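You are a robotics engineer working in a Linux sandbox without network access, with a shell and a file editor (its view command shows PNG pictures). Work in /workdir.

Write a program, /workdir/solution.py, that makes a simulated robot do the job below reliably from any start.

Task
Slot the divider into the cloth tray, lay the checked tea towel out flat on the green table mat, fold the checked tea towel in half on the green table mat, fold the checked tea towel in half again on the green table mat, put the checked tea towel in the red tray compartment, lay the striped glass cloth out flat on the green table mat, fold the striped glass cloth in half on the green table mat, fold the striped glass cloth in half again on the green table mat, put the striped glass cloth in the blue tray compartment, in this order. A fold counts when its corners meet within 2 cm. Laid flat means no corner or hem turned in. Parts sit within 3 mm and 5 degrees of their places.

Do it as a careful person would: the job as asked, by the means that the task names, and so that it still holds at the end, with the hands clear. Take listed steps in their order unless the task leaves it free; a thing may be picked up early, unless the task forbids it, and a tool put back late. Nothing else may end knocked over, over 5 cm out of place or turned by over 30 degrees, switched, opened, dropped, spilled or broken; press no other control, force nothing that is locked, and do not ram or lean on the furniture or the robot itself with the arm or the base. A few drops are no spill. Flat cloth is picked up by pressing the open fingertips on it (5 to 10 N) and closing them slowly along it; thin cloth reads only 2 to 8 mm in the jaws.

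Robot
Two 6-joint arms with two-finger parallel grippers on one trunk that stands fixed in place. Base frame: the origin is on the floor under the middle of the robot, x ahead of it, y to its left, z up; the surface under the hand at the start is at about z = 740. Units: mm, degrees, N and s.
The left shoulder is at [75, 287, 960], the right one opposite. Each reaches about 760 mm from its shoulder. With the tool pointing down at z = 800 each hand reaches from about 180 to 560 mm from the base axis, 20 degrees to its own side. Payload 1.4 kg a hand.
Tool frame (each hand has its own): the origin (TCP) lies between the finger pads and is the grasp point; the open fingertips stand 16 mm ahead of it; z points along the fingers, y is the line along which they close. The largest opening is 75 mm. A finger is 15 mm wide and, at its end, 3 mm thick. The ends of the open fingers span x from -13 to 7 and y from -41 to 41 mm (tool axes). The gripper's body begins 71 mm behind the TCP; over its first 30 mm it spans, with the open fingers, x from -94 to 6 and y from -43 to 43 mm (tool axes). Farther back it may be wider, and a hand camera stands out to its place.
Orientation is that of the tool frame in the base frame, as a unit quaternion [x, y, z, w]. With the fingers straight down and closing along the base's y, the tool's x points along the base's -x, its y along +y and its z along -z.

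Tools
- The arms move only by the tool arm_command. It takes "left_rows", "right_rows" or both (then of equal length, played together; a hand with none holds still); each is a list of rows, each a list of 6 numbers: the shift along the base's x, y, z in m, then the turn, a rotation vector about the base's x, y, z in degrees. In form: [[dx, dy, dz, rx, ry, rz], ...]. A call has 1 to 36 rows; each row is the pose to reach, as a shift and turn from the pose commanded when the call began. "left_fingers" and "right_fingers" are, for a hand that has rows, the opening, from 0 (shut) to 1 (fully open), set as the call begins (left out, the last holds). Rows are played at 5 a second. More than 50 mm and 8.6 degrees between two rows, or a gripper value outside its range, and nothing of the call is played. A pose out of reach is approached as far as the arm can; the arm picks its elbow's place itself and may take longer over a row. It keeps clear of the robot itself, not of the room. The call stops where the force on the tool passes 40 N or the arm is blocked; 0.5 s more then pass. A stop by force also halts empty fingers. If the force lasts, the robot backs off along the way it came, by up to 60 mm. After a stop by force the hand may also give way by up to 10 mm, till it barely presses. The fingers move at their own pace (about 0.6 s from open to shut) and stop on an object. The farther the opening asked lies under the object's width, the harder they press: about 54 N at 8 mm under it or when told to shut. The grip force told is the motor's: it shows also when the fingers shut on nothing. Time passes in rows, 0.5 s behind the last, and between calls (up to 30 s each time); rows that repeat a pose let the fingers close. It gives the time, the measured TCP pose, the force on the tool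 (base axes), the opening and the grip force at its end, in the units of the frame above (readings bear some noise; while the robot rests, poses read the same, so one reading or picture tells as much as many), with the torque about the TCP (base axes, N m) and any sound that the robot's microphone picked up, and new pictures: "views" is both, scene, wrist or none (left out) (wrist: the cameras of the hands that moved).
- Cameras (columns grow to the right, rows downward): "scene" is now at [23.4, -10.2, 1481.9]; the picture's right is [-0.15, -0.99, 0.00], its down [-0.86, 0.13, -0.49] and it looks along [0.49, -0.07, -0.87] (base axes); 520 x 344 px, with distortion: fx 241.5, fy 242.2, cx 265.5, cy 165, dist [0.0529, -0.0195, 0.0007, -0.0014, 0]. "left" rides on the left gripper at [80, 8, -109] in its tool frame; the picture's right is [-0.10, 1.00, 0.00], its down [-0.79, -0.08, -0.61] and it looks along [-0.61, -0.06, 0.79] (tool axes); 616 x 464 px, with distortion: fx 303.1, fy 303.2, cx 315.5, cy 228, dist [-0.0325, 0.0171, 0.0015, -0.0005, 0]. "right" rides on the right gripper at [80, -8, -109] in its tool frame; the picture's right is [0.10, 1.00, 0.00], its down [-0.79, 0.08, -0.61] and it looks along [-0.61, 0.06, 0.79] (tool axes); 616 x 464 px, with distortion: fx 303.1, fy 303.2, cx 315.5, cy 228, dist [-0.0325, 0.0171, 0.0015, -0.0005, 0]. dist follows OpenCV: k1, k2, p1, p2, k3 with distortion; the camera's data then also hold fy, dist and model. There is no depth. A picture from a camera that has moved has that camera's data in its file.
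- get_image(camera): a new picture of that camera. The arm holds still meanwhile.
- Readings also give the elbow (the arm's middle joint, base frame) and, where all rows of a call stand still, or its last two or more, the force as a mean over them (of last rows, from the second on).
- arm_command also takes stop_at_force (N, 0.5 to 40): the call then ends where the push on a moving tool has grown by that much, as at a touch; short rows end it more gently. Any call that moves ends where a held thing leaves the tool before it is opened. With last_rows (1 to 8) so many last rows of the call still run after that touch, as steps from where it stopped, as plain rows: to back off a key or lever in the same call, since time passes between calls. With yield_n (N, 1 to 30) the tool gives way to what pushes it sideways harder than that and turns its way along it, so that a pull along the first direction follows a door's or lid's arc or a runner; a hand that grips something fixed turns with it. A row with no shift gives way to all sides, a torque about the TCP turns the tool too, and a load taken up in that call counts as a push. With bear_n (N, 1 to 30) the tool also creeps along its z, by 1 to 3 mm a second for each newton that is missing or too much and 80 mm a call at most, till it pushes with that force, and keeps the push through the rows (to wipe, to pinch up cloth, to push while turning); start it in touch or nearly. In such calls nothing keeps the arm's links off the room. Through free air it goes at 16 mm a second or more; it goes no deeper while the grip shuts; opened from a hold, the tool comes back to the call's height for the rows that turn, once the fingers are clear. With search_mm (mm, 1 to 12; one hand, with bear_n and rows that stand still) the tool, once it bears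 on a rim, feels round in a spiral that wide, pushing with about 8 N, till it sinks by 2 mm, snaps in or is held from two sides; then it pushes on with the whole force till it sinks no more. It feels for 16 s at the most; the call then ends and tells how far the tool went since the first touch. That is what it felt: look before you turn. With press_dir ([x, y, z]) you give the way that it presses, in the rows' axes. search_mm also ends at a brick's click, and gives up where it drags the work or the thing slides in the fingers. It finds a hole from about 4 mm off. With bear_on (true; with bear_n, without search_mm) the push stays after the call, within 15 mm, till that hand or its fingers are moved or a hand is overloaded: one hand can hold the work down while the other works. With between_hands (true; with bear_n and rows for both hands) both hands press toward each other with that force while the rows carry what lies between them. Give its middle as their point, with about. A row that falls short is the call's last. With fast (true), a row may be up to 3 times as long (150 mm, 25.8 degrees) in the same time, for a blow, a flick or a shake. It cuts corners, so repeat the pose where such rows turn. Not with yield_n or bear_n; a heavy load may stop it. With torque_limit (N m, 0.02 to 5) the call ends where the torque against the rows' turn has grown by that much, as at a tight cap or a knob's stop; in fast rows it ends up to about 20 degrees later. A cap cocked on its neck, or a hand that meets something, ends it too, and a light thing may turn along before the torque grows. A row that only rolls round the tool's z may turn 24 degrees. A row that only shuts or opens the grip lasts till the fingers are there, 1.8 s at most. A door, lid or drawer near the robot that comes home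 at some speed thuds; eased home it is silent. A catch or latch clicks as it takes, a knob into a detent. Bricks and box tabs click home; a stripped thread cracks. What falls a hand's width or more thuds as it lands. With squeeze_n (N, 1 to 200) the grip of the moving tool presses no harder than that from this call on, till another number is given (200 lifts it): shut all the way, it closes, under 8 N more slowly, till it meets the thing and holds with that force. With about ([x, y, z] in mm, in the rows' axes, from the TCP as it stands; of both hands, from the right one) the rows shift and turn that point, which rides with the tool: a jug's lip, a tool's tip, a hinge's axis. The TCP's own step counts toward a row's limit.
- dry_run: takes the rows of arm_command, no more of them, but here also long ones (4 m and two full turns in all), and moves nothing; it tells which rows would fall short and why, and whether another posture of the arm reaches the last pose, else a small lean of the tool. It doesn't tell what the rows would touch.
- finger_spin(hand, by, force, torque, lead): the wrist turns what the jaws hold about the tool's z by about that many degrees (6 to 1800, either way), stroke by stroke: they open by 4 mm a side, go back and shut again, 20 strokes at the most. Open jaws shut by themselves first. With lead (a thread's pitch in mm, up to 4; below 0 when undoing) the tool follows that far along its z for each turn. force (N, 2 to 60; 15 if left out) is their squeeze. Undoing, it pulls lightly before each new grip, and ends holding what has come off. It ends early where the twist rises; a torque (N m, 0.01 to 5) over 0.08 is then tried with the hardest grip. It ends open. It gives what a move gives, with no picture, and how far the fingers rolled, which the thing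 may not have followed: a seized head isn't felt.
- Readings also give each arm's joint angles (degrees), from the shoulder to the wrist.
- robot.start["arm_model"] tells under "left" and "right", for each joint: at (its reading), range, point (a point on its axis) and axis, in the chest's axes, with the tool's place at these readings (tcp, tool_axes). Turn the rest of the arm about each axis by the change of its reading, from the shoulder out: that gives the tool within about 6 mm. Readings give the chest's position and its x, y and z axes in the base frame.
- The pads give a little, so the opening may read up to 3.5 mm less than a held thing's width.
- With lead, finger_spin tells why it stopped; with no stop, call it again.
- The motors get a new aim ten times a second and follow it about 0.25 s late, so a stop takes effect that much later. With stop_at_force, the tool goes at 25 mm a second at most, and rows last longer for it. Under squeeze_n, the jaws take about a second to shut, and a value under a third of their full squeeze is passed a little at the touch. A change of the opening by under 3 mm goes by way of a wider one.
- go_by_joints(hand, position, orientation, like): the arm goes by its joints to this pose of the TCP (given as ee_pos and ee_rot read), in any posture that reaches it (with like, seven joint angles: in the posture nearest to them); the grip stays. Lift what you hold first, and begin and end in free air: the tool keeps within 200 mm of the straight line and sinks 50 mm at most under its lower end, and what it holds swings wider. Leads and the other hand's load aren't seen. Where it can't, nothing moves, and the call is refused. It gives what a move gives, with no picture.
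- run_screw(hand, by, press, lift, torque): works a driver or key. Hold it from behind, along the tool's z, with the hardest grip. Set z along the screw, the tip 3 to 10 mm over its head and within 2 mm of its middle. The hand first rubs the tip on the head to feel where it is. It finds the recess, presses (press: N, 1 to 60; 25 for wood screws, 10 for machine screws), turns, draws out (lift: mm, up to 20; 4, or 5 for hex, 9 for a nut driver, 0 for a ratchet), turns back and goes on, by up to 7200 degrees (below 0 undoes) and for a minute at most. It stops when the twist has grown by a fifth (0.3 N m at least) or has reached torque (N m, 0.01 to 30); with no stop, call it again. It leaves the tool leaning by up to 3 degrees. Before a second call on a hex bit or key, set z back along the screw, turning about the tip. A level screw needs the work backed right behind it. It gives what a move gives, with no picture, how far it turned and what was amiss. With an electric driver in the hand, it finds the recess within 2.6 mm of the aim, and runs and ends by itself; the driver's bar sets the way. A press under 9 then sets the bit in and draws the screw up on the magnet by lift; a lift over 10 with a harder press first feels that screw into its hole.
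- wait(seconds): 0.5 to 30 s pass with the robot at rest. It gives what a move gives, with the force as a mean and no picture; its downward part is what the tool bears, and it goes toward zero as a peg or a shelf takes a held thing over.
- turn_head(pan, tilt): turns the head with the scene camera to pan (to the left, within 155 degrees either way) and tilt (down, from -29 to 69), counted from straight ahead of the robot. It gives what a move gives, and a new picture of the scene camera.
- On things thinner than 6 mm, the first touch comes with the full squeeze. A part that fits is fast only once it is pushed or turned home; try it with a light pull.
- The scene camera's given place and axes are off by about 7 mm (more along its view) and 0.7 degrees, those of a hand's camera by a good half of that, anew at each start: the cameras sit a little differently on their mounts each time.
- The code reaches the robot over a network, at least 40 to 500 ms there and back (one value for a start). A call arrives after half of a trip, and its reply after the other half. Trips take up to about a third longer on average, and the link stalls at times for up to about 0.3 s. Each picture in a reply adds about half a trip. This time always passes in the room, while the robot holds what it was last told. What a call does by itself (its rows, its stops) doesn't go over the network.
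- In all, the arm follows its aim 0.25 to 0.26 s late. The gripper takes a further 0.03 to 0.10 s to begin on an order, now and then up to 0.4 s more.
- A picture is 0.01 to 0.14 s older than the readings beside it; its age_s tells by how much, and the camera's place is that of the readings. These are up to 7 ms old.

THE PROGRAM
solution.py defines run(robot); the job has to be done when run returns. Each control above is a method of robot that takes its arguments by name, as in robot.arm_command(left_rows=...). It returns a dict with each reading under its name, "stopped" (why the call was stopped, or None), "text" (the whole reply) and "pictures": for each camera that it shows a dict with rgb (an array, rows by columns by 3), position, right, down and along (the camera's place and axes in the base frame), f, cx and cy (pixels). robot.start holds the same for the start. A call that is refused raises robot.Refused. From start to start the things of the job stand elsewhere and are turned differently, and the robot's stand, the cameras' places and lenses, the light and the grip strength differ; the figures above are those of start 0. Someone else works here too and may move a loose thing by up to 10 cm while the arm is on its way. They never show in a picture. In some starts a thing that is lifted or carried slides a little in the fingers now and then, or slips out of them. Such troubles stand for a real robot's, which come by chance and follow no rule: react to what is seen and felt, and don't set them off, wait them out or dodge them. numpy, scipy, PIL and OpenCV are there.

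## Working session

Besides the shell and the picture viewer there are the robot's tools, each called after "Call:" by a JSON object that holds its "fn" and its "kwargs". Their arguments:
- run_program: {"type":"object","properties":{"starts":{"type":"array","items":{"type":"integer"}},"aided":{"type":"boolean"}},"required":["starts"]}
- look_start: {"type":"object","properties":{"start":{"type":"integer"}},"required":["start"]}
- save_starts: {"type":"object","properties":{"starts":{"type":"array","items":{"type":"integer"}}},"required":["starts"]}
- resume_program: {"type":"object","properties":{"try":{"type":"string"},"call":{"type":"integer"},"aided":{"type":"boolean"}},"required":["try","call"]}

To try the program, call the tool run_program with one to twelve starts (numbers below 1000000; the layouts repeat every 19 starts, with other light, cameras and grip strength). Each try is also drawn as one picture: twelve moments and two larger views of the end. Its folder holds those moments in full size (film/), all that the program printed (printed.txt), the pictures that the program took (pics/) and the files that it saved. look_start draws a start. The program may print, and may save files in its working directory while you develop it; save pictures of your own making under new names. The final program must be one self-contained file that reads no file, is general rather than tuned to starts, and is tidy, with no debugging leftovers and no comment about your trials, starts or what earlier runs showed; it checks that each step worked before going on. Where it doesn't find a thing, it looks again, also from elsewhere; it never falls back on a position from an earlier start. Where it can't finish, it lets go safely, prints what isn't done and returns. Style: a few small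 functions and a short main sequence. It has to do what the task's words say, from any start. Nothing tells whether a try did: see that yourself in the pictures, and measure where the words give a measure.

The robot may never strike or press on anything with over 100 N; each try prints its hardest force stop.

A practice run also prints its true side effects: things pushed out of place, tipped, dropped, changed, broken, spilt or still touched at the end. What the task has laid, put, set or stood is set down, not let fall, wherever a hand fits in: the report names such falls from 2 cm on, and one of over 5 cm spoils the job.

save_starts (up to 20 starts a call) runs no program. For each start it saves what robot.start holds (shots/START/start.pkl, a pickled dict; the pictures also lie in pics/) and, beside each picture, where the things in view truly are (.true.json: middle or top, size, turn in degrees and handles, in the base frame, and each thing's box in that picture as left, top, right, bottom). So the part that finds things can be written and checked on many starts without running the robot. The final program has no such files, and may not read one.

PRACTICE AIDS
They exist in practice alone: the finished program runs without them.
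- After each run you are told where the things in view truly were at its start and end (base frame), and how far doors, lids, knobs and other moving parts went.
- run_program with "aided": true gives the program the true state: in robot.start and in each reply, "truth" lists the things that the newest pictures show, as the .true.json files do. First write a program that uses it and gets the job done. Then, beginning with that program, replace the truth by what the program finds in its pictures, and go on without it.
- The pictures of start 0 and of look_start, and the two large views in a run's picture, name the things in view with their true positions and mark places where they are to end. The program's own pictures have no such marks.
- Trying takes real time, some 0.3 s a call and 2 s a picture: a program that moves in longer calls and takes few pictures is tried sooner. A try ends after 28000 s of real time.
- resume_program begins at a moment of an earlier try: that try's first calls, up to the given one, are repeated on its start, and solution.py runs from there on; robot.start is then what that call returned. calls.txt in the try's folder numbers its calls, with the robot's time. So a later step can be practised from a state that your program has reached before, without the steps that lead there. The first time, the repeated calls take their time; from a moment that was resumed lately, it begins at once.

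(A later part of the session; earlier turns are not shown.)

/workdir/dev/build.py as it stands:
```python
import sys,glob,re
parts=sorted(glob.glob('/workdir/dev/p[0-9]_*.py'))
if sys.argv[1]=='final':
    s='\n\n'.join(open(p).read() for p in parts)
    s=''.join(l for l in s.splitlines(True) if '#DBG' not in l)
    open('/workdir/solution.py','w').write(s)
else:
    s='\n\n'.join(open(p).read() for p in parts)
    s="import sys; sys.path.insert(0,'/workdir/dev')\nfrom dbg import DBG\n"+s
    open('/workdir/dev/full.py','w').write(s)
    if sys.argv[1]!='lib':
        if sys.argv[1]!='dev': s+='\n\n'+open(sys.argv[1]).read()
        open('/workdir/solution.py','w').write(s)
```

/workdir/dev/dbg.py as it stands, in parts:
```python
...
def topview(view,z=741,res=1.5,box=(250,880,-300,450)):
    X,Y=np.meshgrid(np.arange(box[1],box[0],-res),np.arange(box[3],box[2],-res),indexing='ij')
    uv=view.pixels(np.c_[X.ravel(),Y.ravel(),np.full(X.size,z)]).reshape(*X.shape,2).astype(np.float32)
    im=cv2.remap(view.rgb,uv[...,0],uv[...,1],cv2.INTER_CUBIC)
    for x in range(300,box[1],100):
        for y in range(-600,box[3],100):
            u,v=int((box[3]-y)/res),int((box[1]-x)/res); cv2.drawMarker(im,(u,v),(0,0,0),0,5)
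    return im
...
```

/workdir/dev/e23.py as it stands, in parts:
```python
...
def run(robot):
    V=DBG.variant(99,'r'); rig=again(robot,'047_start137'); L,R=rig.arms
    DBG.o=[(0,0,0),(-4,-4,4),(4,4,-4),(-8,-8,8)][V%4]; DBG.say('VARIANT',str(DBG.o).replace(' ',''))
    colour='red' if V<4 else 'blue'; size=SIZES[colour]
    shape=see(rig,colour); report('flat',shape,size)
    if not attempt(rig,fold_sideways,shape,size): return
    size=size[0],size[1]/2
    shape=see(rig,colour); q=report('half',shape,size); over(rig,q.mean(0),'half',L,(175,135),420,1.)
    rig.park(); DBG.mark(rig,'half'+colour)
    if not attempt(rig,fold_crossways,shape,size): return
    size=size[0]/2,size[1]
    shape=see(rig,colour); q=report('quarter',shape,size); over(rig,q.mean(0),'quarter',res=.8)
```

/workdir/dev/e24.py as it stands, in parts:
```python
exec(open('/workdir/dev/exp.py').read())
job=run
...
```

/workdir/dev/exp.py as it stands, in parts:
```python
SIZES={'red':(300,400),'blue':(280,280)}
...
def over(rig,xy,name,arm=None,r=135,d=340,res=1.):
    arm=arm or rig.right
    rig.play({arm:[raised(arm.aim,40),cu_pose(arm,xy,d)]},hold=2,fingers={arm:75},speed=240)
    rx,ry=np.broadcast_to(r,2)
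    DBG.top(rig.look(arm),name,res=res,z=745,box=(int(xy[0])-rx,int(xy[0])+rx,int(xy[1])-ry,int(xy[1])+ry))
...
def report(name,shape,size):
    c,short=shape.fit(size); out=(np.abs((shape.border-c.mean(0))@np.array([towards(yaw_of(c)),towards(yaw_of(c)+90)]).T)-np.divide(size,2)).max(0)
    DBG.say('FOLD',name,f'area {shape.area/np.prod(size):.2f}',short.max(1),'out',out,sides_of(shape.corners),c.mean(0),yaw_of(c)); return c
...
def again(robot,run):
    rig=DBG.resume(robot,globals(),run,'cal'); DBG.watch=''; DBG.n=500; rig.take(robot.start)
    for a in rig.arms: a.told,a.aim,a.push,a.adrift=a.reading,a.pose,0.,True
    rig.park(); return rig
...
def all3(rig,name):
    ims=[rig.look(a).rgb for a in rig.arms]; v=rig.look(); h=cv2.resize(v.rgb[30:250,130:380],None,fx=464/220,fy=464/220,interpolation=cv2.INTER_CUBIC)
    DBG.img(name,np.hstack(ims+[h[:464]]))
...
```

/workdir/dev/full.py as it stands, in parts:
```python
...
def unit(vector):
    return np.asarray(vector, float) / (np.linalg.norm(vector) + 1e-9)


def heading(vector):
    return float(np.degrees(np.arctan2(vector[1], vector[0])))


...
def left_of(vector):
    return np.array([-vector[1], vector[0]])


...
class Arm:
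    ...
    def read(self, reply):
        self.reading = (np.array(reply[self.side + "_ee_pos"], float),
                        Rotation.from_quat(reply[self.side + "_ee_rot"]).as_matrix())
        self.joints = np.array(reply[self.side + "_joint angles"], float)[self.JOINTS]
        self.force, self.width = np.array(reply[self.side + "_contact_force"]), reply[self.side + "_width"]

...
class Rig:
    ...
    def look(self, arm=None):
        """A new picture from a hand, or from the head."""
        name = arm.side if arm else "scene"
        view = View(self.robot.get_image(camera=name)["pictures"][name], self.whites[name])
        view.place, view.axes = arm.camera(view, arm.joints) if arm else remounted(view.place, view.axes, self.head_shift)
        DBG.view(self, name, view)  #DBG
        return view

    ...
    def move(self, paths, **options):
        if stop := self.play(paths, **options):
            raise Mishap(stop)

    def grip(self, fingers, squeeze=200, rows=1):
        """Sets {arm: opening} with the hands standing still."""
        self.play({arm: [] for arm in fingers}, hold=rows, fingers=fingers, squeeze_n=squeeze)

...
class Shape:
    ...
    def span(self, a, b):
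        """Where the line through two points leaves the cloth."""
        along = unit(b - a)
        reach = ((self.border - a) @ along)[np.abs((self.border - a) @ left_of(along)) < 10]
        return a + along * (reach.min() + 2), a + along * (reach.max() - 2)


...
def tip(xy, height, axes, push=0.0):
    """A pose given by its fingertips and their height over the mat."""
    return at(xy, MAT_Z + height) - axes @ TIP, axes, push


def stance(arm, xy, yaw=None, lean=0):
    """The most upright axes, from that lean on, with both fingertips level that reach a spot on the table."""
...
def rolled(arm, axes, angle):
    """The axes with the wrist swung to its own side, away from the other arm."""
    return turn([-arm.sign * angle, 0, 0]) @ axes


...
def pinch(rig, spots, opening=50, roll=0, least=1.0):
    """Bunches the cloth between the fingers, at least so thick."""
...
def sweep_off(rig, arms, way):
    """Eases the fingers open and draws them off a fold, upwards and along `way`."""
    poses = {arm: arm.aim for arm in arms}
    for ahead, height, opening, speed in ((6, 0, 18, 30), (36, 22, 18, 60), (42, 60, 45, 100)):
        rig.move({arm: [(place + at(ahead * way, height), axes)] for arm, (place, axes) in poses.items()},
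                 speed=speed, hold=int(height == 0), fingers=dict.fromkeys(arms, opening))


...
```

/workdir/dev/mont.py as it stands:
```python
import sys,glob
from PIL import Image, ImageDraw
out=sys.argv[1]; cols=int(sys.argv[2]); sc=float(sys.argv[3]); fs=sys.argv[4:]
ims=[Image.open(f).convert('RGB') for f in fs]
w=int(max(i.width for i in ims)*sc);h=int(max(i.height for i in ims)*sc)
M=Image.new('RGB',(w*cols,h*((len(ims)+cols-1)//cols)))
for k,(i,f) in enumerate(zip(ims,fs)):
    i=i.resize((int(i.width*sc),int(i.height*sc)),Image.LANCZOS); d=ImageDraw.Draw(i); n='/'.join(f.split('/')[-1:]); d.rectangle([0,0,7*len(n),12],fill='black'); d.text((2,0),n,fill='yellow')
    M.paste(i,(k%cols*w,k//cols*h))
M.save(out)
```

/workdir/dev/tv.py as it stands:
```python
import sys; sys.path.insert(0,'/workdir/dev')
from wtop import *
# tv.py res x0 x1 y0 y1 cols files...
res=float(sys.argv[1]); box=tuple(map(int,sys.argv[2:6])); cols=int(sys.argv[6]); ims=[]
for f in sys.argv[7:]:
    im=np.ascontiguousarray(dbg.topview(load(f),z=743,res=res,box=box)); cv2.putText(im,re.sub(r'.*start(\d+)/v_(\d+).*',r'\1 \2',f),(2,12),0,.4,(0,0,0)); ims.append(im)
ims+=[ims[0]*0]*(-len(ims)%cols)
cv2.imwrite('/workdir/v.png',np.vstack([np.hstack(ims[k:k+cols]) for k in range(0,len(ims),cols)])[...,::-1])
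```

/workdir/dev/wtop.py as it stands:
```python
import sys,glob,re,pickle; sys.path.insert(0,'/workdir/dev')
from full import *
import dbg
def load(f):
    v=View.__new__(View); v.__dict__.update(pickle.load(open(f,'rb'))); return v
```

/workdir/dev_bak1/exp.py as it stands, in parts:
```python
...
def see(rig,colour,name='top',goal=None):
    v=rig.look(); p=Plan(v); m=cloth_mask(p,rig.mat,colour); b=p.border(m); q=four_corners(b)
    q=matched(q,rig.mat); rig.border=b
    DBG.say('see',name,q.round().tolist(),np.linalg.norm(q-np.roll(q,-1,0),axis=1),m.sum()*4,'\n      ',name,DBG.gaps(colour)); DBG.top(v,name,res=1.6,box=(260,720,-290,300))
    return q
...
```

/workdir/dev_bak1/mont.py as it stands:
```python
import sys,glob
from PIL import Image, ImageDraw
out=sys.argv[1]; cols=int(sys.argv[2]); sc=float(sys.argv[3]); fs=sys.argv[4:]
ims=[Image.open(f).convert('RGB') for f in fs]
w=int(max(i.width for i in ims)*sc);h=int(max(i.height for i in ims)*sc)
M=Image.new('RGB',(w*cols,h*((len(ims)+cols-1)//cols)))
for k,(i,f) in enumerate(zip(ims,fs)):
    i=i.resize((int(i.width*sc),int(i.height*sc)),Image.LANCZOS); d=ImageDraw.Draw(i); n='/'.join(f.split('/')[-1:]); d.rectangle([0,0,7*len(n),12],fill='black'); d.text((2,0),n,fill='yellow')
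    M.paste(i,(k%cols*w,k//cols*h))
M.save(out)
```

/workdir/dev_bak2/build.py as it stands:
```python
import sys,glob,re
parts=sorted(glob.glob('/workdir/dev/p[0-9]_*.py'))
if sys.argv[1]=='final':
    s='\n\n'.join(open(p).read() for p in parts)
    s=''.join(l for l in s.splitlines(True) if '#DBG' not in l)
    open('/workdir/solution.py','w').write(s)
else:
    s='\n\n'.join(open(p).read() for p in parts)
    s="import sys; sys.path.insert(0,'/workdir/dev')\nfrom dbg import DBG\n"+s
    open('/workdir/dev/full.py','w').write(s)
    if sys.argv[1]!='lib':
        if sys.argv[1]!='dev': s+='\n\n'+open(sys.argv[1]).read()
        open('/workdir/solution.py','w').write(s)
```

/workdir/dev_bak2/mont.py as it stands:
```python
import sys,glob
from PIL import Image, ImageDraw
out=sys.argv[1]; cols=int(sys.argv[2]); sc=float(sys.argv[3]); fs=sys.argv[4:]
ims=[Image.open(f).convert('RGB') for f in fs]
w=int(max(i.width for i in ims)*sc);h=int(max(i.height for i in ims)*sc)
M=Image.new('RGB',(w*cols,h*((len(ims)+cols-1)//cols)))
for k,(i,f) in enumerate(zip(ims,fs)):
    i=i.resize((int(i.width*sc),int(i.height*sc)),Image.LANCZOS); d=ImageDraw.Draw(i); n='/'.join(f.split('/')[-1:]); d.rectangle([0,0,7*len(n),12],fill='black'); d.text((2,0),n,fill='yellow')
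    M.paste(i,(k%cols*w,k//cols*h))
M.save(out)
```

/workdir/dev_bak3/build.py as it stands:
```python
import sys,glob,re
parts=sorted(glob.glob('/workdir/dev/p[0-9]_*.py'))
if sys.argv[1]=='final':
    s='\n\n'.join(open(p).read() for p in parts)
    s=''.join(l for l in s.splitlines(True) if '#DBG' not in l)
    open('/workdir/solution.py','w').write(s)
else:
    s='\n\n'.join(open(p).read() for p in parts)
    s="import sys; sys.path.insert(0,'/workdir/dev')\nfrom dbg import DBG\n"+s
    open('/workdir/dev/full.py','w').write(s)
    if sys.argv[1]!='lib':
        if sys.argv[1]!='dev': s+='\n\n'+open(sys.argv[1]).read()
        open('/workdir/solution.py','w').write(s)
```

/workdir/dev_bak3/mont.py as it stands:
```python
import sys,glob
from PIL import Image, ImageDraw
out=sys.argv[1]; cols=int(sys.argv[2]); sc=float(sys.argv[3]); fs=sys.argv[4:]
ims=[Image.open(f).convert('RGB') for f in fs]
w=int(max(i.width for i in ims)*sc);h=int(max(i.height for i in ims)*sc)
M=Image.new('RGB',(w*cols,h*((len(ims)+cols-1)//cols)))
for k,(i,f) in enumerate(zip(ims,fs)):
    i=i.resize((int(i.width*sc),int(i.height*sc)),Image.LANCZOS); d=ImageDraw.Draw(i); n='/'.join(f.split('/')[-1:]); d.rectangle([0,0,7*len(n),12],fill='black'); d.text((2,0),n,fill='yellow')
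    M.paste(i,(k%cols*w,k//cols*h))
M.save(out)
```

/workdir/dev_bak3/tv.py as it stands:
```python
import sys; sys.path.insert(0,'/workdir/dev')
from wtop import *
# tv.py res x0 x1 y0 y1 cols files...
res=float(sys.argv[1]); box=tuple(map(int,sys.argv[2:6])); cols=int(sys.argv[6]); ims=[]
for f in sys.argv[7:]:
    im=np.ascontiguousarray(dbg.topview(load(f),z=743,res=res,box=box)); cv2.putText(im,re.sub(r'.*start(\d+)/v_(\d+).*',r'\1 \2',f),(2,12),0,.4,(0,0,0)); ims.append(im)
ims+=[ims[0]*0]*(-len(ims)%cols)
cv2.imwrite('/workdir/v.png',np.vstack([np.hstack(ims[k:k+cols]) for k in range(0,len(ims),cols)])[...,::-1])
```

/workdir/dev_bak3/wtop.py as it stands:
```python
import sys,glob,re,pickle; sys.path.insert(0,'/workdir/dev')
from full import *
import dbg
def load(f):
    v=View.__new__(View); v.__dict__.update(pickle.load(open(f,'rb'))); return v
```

View /workdir/v.png

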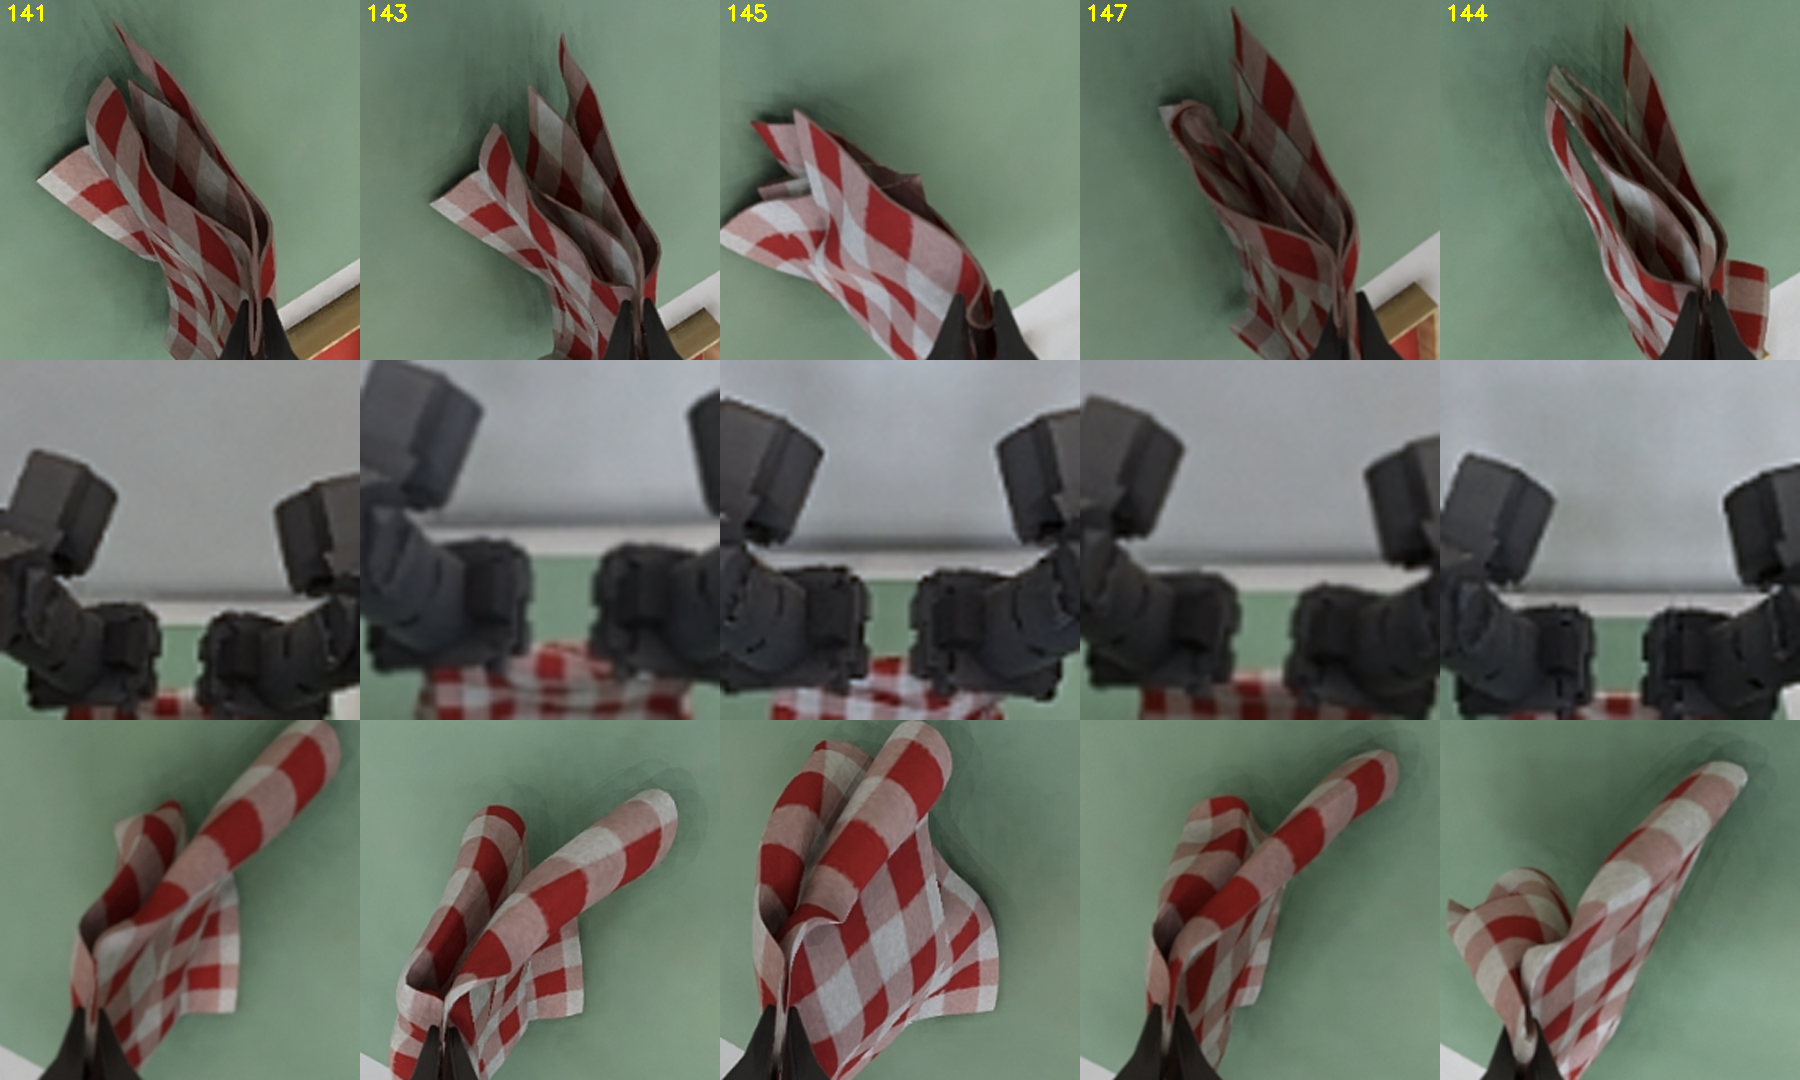

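```bash
cd /workdir; python3 - <<'E'
import glob,cv2,numpy as np
ims=[]
for d in sorted(glob.glob('runs/053_*')):
  for f in sorted(glob.glob(d+'/x_*_hang2.png')):
    n=int(f.split('x_')[1][:3])
    h=cv2.imread(d+f'/x_{n:03d}_scene.png')[105:175,248:318]
    im=cv2.resize(h,(230,230),interpolation=cv2.INTER_CUBIC); cv2.putText(im,d[-3:],(5,20),0,.7,(0,255,255),2); ims.append(im)
ims+=[ims[0]*0]*(-len(ims)%7)
cv2.imwrite('v.png',np.vstack([np.hstack(ims[k:k+7]) for k in range(0,len(ims),7)]))
E
```

```text
(no output)
```

View /workdir/v.png

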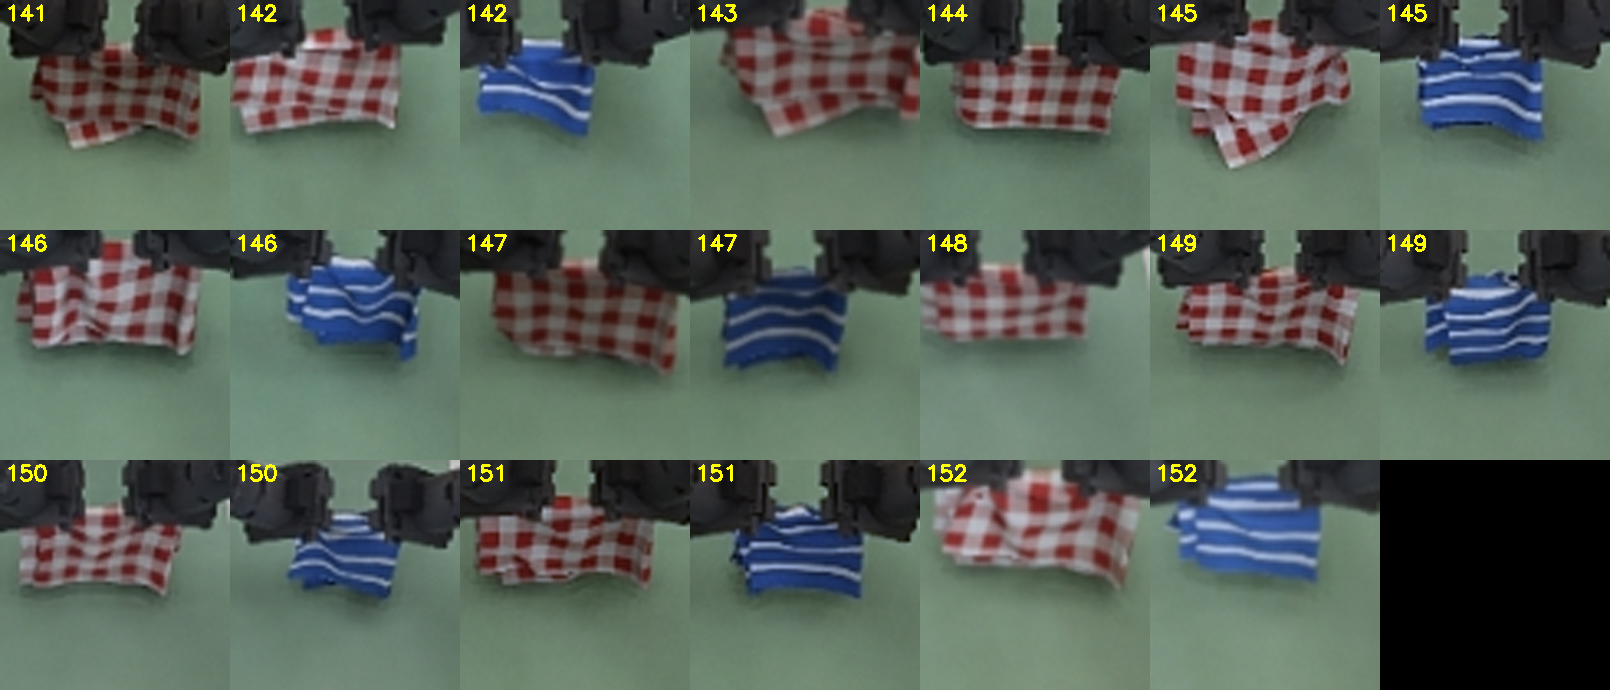

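```bash
cd /workdir; cat > dev/e25.py <<'E'
exec(open('/workdir/dev/exp.py').read())
def stage(rig,name):
    import dbg
    box=(290,660,-200,130); ims=[dbg.topview(rig.look(a),z=743,res=1.,box=box) for a in (None,rig.left,rig.right)]
    DBG.img('st_'+name,np.hstack(ims))
@guarded
def run(robot):
    rig=again(robot,'047_start137'); left,right=rig.arms
    colour='red'; size=SIZES[colour]
    shape=see(rig,colour); corners=shape.corners
    near, far = shape.span(corners[2:].mean(0), corners[:2].mean(0))
    along, lay = unit(far - near), -left_of(unit(far - near))
    near, far = near + 26 * along -2 * lay, far - 24 * along -3 * lay
    spots = {right: (far, stance(right, far, heading(along), 30)), left: (near, stance(left, near, heading(along), 24))}
    drop = size[1] / 2 - 14
    def carry(*steps, **options):
        rig.move({arm: [tip(xy + (ahead - drop / 2) * lay - arm.sign * spread * along, height, rolled(arm, axes, rolls[arm is right]))
                        for ahead, height, spread, *rolls in steps] for arm, (xy, axes) in spots.items()}, **options)
    pinch(rig, {right: spots[right]}, 47)
    rig.move({right: [tip(far, 5, spots[right][1]), tip(far, 8, rolled(right, spots[right][1], 30))]})
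    pinch(rig, {left: spots[left]}, 47, roll=10)
    all3(rig,'a_pinch')
    carry((drop / 2, 25, 0, 15, 25), (drop / 2, 50, 2, 15, 25), (drop / 2, drop + 22, 2, 15, 25), (-18, drop + 22, 2, 15, 25),speed=100, hold=3)
    all3(rig,'a_hang')
    carry((12, drop - 10, 2, 15, 25), (0.4*drop,0.6*drop,2,12,27),speed=80); all3(rig,'a_mid')
    carry((0.78 * drop, 0.25 * drop, 2, 10, 30),speed=80); stage(rig,'low')
    carry((drop + 2, 12, 2, 3, 40), (drop + 12, 8, 0, 0, 40),speed=80, hold=1); stage(rig,'end')
    rig.grip({left:18,right:18}); stage(rig,'open')
    sweep_off(rig, spots, lay); stage(rig,'off')
    shape=see(rig,colour); q=report('half',shape,(300,200)); over(rig,q.mean(0),'half',left,(175,135),420,1.)
E
python3 dev/build.py dev/e25.py
```

```text
(no output)
```

Call:
{"fn": "resume_program", "kwargs": {"try": "047_start137", "call": 107}}

```text
start 137: the program ran to its end; ended at 255 s after 49 calls; force stops 0; side effects: none; picture: runs/054_start137/film.png
truly, at the start (base frame, mm): cloth tray middle [499.0, -427.0, 760.0], turned -89.0 degrees; tray divider middle [570.0, -261.0, 766.0], turned -1.0 degrees; checked tea towel middle [607.0, 301.0, 754.0]; green table mat top [575.0, -30.0, 741.0], turned -90.0 degrees; red tray compartment top [597.0, -425.0, 746.0], turned -89.0 degrees; striped glass cloth middle [398.0, 305.0, 750.0]; blue tray compartment top [401.0, -428.0, 746.0], turned -89.0 degrees; lemon curd jar middle [385.0, -660.0, 766.0], turned -90.0 degrees; plum jam jar middle [375.0, -755.0, 766.0], turned -90.0 degrees; shortbread box middle [505.0, -660.0, 756.0], turned 3.0 degrees; fudge box middle [490.0, -750.0, 755.0], turned -4.0 degrees
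truly, at the end (base frame, mm): cloth tray middle [499.0, -427.0, 760.0], turned -89.0 degrees; tray divider middle [498.0, -426.0, 772.0], turned -89.0 degrees; checked tea towel middle [464.0, -57.0, 744.0]; green table mat top [575.0, -30.0, 741.0], turned -90.0 degrees; red tray compartment top [597.0, -425.0, 746.0], turned -89.0 degrees; striped glass cloth middle [399.0, 304.0, 750.0]; blue tray compartment top [401.0, -428.0, 746.0], turned -89.0 degrees; lemon curd jar middle [385.0, -660.0, 766.0], turned -90.0 degrees; shortbread box middle [505.0, -660.0, 756.0], turned 3.0 degrees
```

```bash
cd /workdir; python3 dev/mont.py v.png 2 1 runs/054_*/x_*_st_*.png;  python3 dev/mont.py v1.png 1 .9 runs/054_*/x_*_a_*.png
```

```text
(no output)
```

View /workdir/v.png

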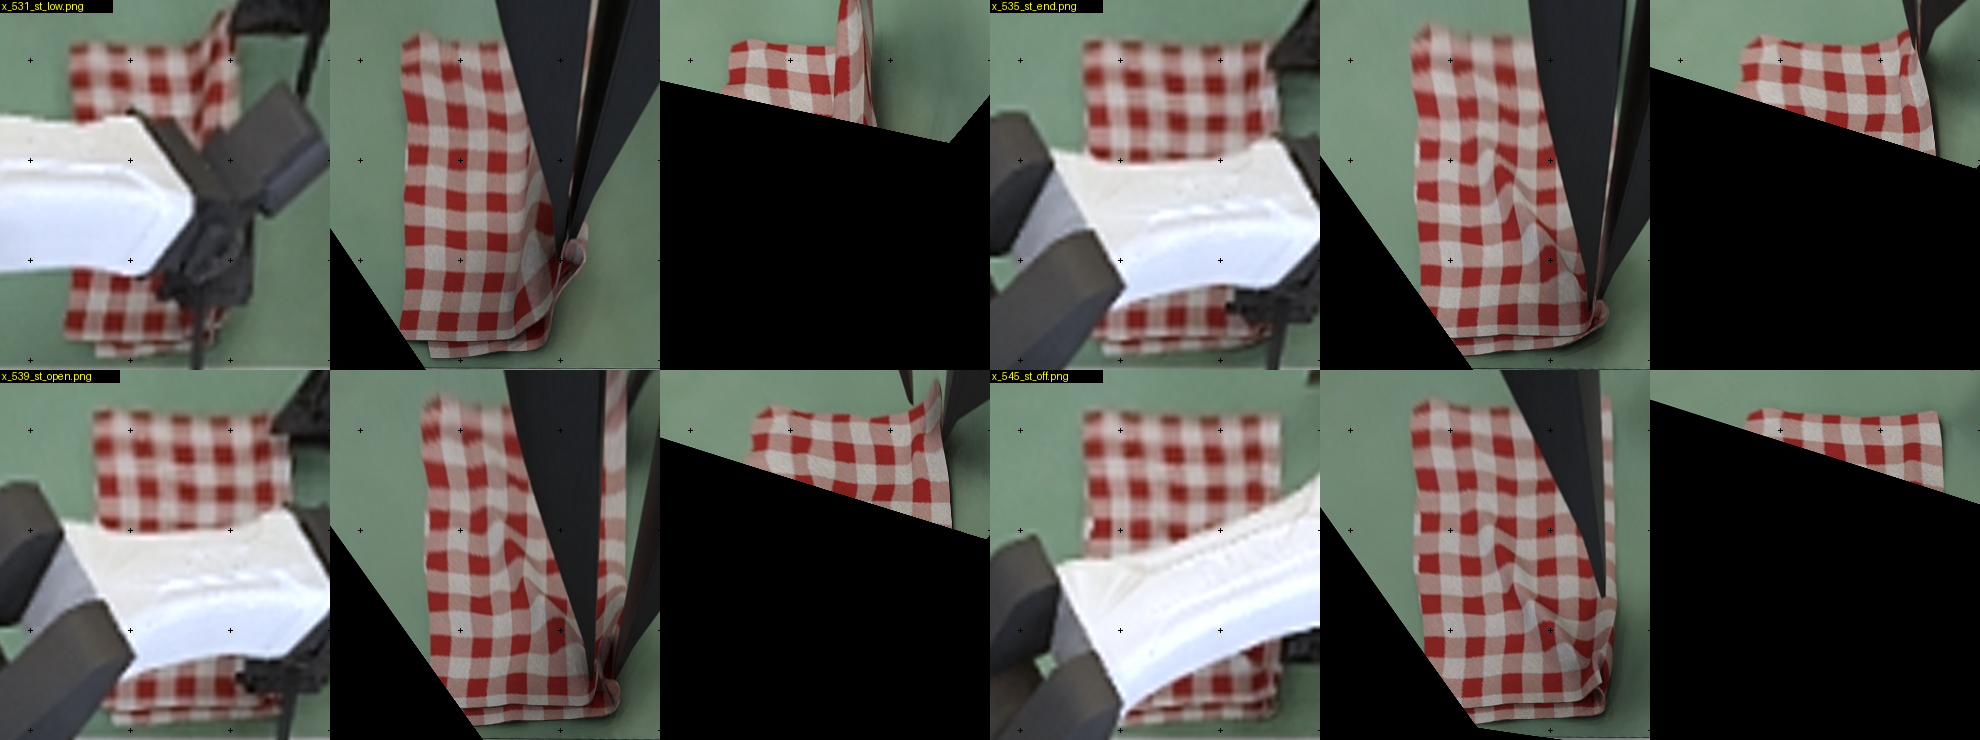

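View /workdir/v1.png

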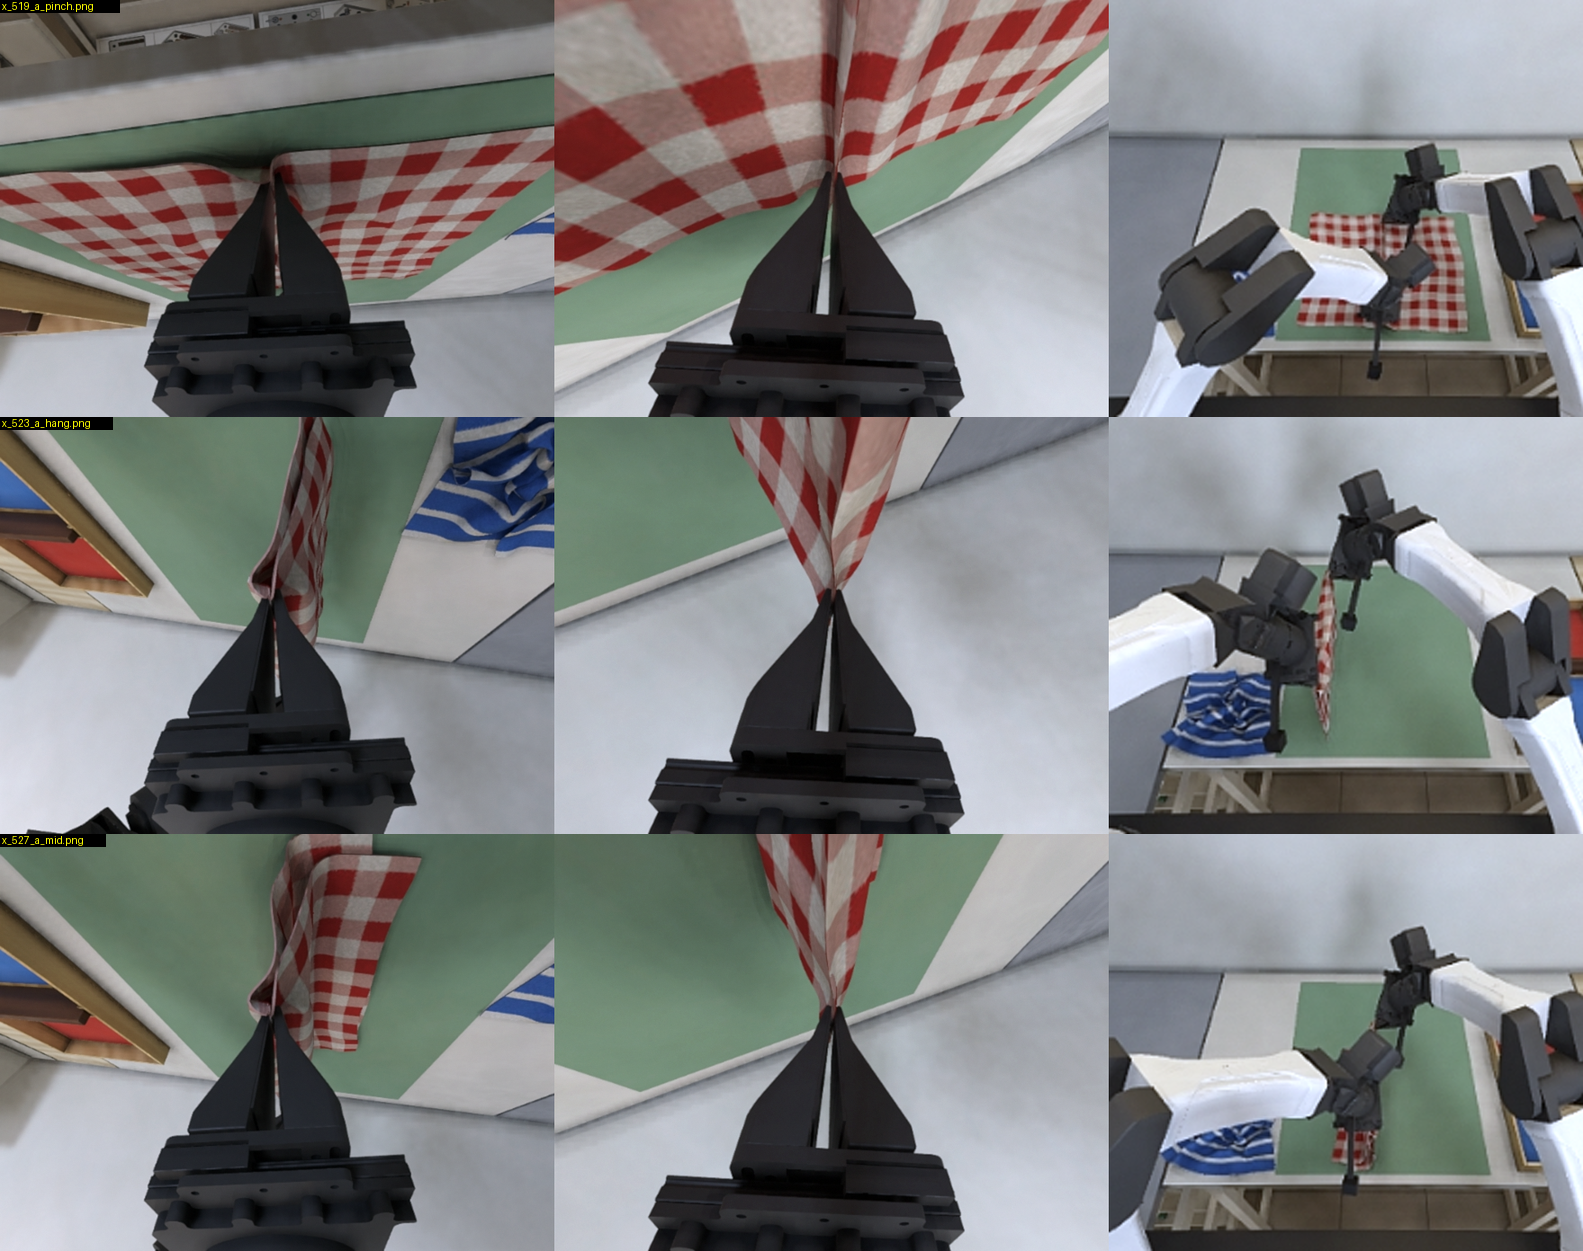

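```bash
cd /workdir; cat dev/e7.py | cut -c1-220; for r in 019 021 022 023 024 025 026 027; do echo $r $(ls runs/${r}_*/x_* | sed 's/.*x_[0-9]*_//' | sort | uniq -c | tr -s ' \n' ' '); done
```

```text
exec(open('/workdir/dev/exp.py').read())
def midfold(rig,q,opening,along,off=0):
    L,R=rig.arms; a,b=ends_of(rig,(q[1]+q[2])/2,(q[0]+q[3])/2); u=unit(b-a); lay=-left_of(u); y=heading(u); half=150
    ins=40 if along else 26
    spots={L:(a+ins*u+off*lay,facing(y+90 if along else y,0)),R:(b-ins*u+off*lay,facing(y+90 if along else y+180,0))}
    if along: spots={h:(xy-10*unit(ax[:2,0])*-1,ax) for h,(xy,ax) in spots.items()}
    def carry(*steps,**o): rig.move({h:[tip(xy+ahead*lay-h.sign*sp*u,MAT_Z+z,ax) for ahead,z,sp in steps] for h,(xy,ax) in spots.items()},**o)
    if pinch(rig,spots,opening,8):
        back=-.45*half; s=-opening/2 if along else 0
        carry((0,40,2+s),(0,half+5,2+s),(back,half+5,2+s),speed=100,hold=3)
        carry((back+.13*half,.86*half,2+s),(back+.8*half,.23*half,2+s),(back+1.05*half,9,2+s),(back+1.15*half,4,s),speed=80,hold=1)
        rig.grip({L:16,R:16} if not along else {L:opening,R:opening})
        carry((back+1.15*half+35,5,0),(back+1.15*half+40,40,0),speed=60)
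def cornerfold(rig,q,opening,yaw,ins):
    L,R=rig.arms; lay=unit(q[2]+q[3]-q[0]-q[1]); ks={L:(1,2),R:(0,3)}
    def pt(k,a,b): return q[k]+unit(q[{0:3,3:0,1:2,2:1}[k]]-q[k])*a+unit(q[k^1]-q[k])*b
    spots={h:(pt(k,*ins),stance(h,pt(k,*ins),-h.sign*yaw,range(8,50,4))) for h,(k,t) in ks.items()}
    if pinch(rig,spots,opening,8):
        def P(h,s,z):
            xy,ax=spots[h]; e=pt(ks[h][1],ins[0]+8,ins[1]+opening/2*np.cos(np.radians(yaw)))
            return tip(xy+(e-xy)*s,MAT_Z+z,turn([0,-s*(30+np.degrees(np.arcsin(ax[0,2])))*-1*-1,0]).T@ax if False else turn([0,-s*(-25-np.degrees(np.arcsin(ax[0,2]))),0])@ax)
        rig.move({h:[P(h,s,z) for s,z in((0,25),(.2,80),(.5,100),(.8,65),(1,25),(1,7))] for h in ks},speed=100,hold=2)
        rig.look(L); rig.grip({L:opening,R:opening})
        rig.move({h:[P(h,1.15,10),P(h,1.17,50)] for h in ks},speed=60)
def run(robot):
    V=DBG.variant(99,'b')
    rig=DBG.resume(robot,globals(),'020_start1','flat'); DBG.watch=''; L,R=rig.arms; DBG.say('VARIANT',V)
    q=see(rig,'red')
    [lambda:midfold(rig,q,50,0),lambda:midfold(rig,q,38,0),lambda:midfold(rig,q,64,0),lambda:midfold(rig,q,50,1),
     lambda:cornerfold(rig,q,50,0,(10,35)),lambda:cornerfold(rig,q,50,45,(22,22))][V]()
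    rig.park(); q=see(rig,'red','half')
    close_ups(rig,{L:q[1],R:q[0]} if V<4 else {L:q[2],R:q[3]})
019 2 left.png 4 scene.png 3 top.png
021 9 left.png 3 p_openl.png 3 p_openr.png 3 p_shutl.png 3 p_shutr.png 3 p_upl.png 3 p_upr.png 9 right.png 12 scene.png 9 sm.png 3 top.png
022 1 cul.png 1 cur.png 1 half.png 1 left.png 1 right.png 2 scene.png 1 top.png
023 1 cul.png 1 cur.png 1 half.png 1 left.png 1 right.png 2 scene.png 1 top.png
024 1 cul.png 1 cur.png 1 half.png 1 left.png 1 right.png 2 scene.png 1 top.png
025 1 cul.png 1 cur.png 1 half.png 1 left.png 1 right.png 2 scene.png 1 top.png
026 1 cul.png 1 cur.png 1 half.png 2 left.png 1 right.png 2 scene.png 1 top.png
027 1 cul.png 1 cur.png 1 half.png 2 left.png 1 right.png 2 scene.png 1 top.png
```

```bash
cd /workdir; PER=2 python3 dev/rows.py 022-027 'half|cul|cur' 0.7
```

```text
(1132, 603)
```

View /workdir/v.png

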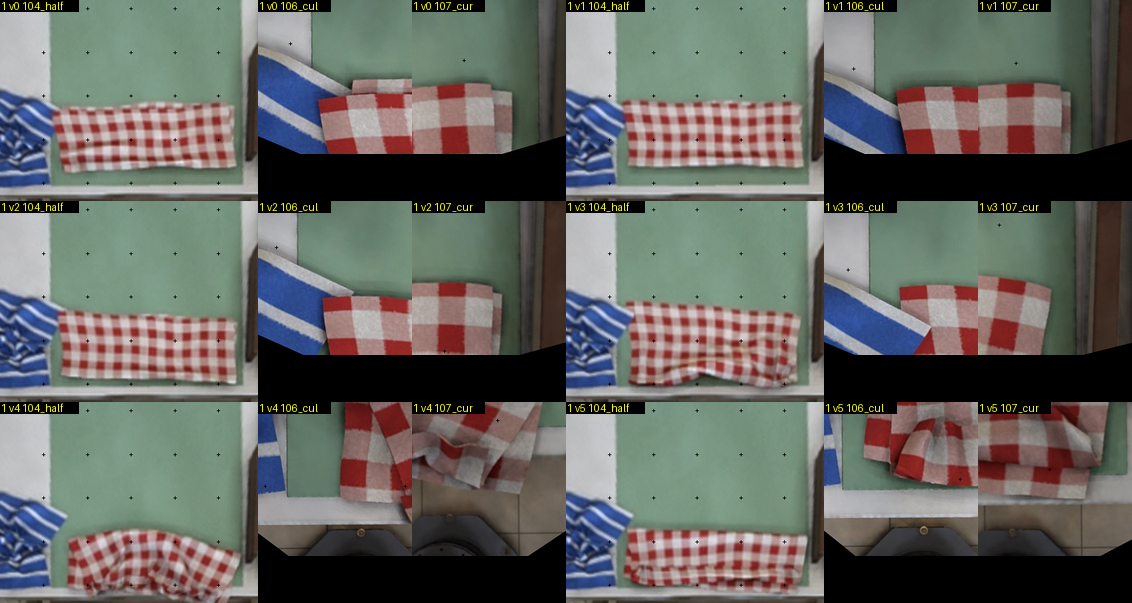

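```bash
cd /workdir; ls runs/054_*/v_*; d=runs/054_start137; python3 dev/tv.py 0.8 280 660 -280 190 3 $d/v_505_scene.pkl $d/v_517_left.pkl $d/v_519_scene.pkl
```

```text
runs/054_start137/v_505_scene.pkl
runs/054_start137/v_517_left.pkl
runs/054_start137/v_518_right.pkl
runs/054_start137/v_519_scene.pkl
runs/054_start137/v_521_left.pkl
runs/054_start137/v_522_right.pkl
runs/054_start137/v_523_scene.pkl
runs/054_start137/v_525_left.pkl
runs/054_start137/v_526_right.pkl
runs/054_start137/v_527_scene.pkl
runs/054_start137/v_529_scene.pkl
runs/054_start137/v_530_left.pkl
runs/054_start137/v_531_right.pkl
runs/054_start137/v_533_scene.pkl
runs/054_start137/v_534_left.pkl
runs/054_start137/v_535_right.pkl
runs/054_start137/v_537_scene.pkl
runs/054_start137/v_538_left.pkl
runs/054_start137/v_539_right.pkl
runs/054_start137/v_543_scene.pkl
runs/054_start137/v_544_left.pkl
runs/054_start137/v_545_right.pkl
runs/054_start137/v_547_scene.pkl
runs/054_start137/v_549_left.pkl
```

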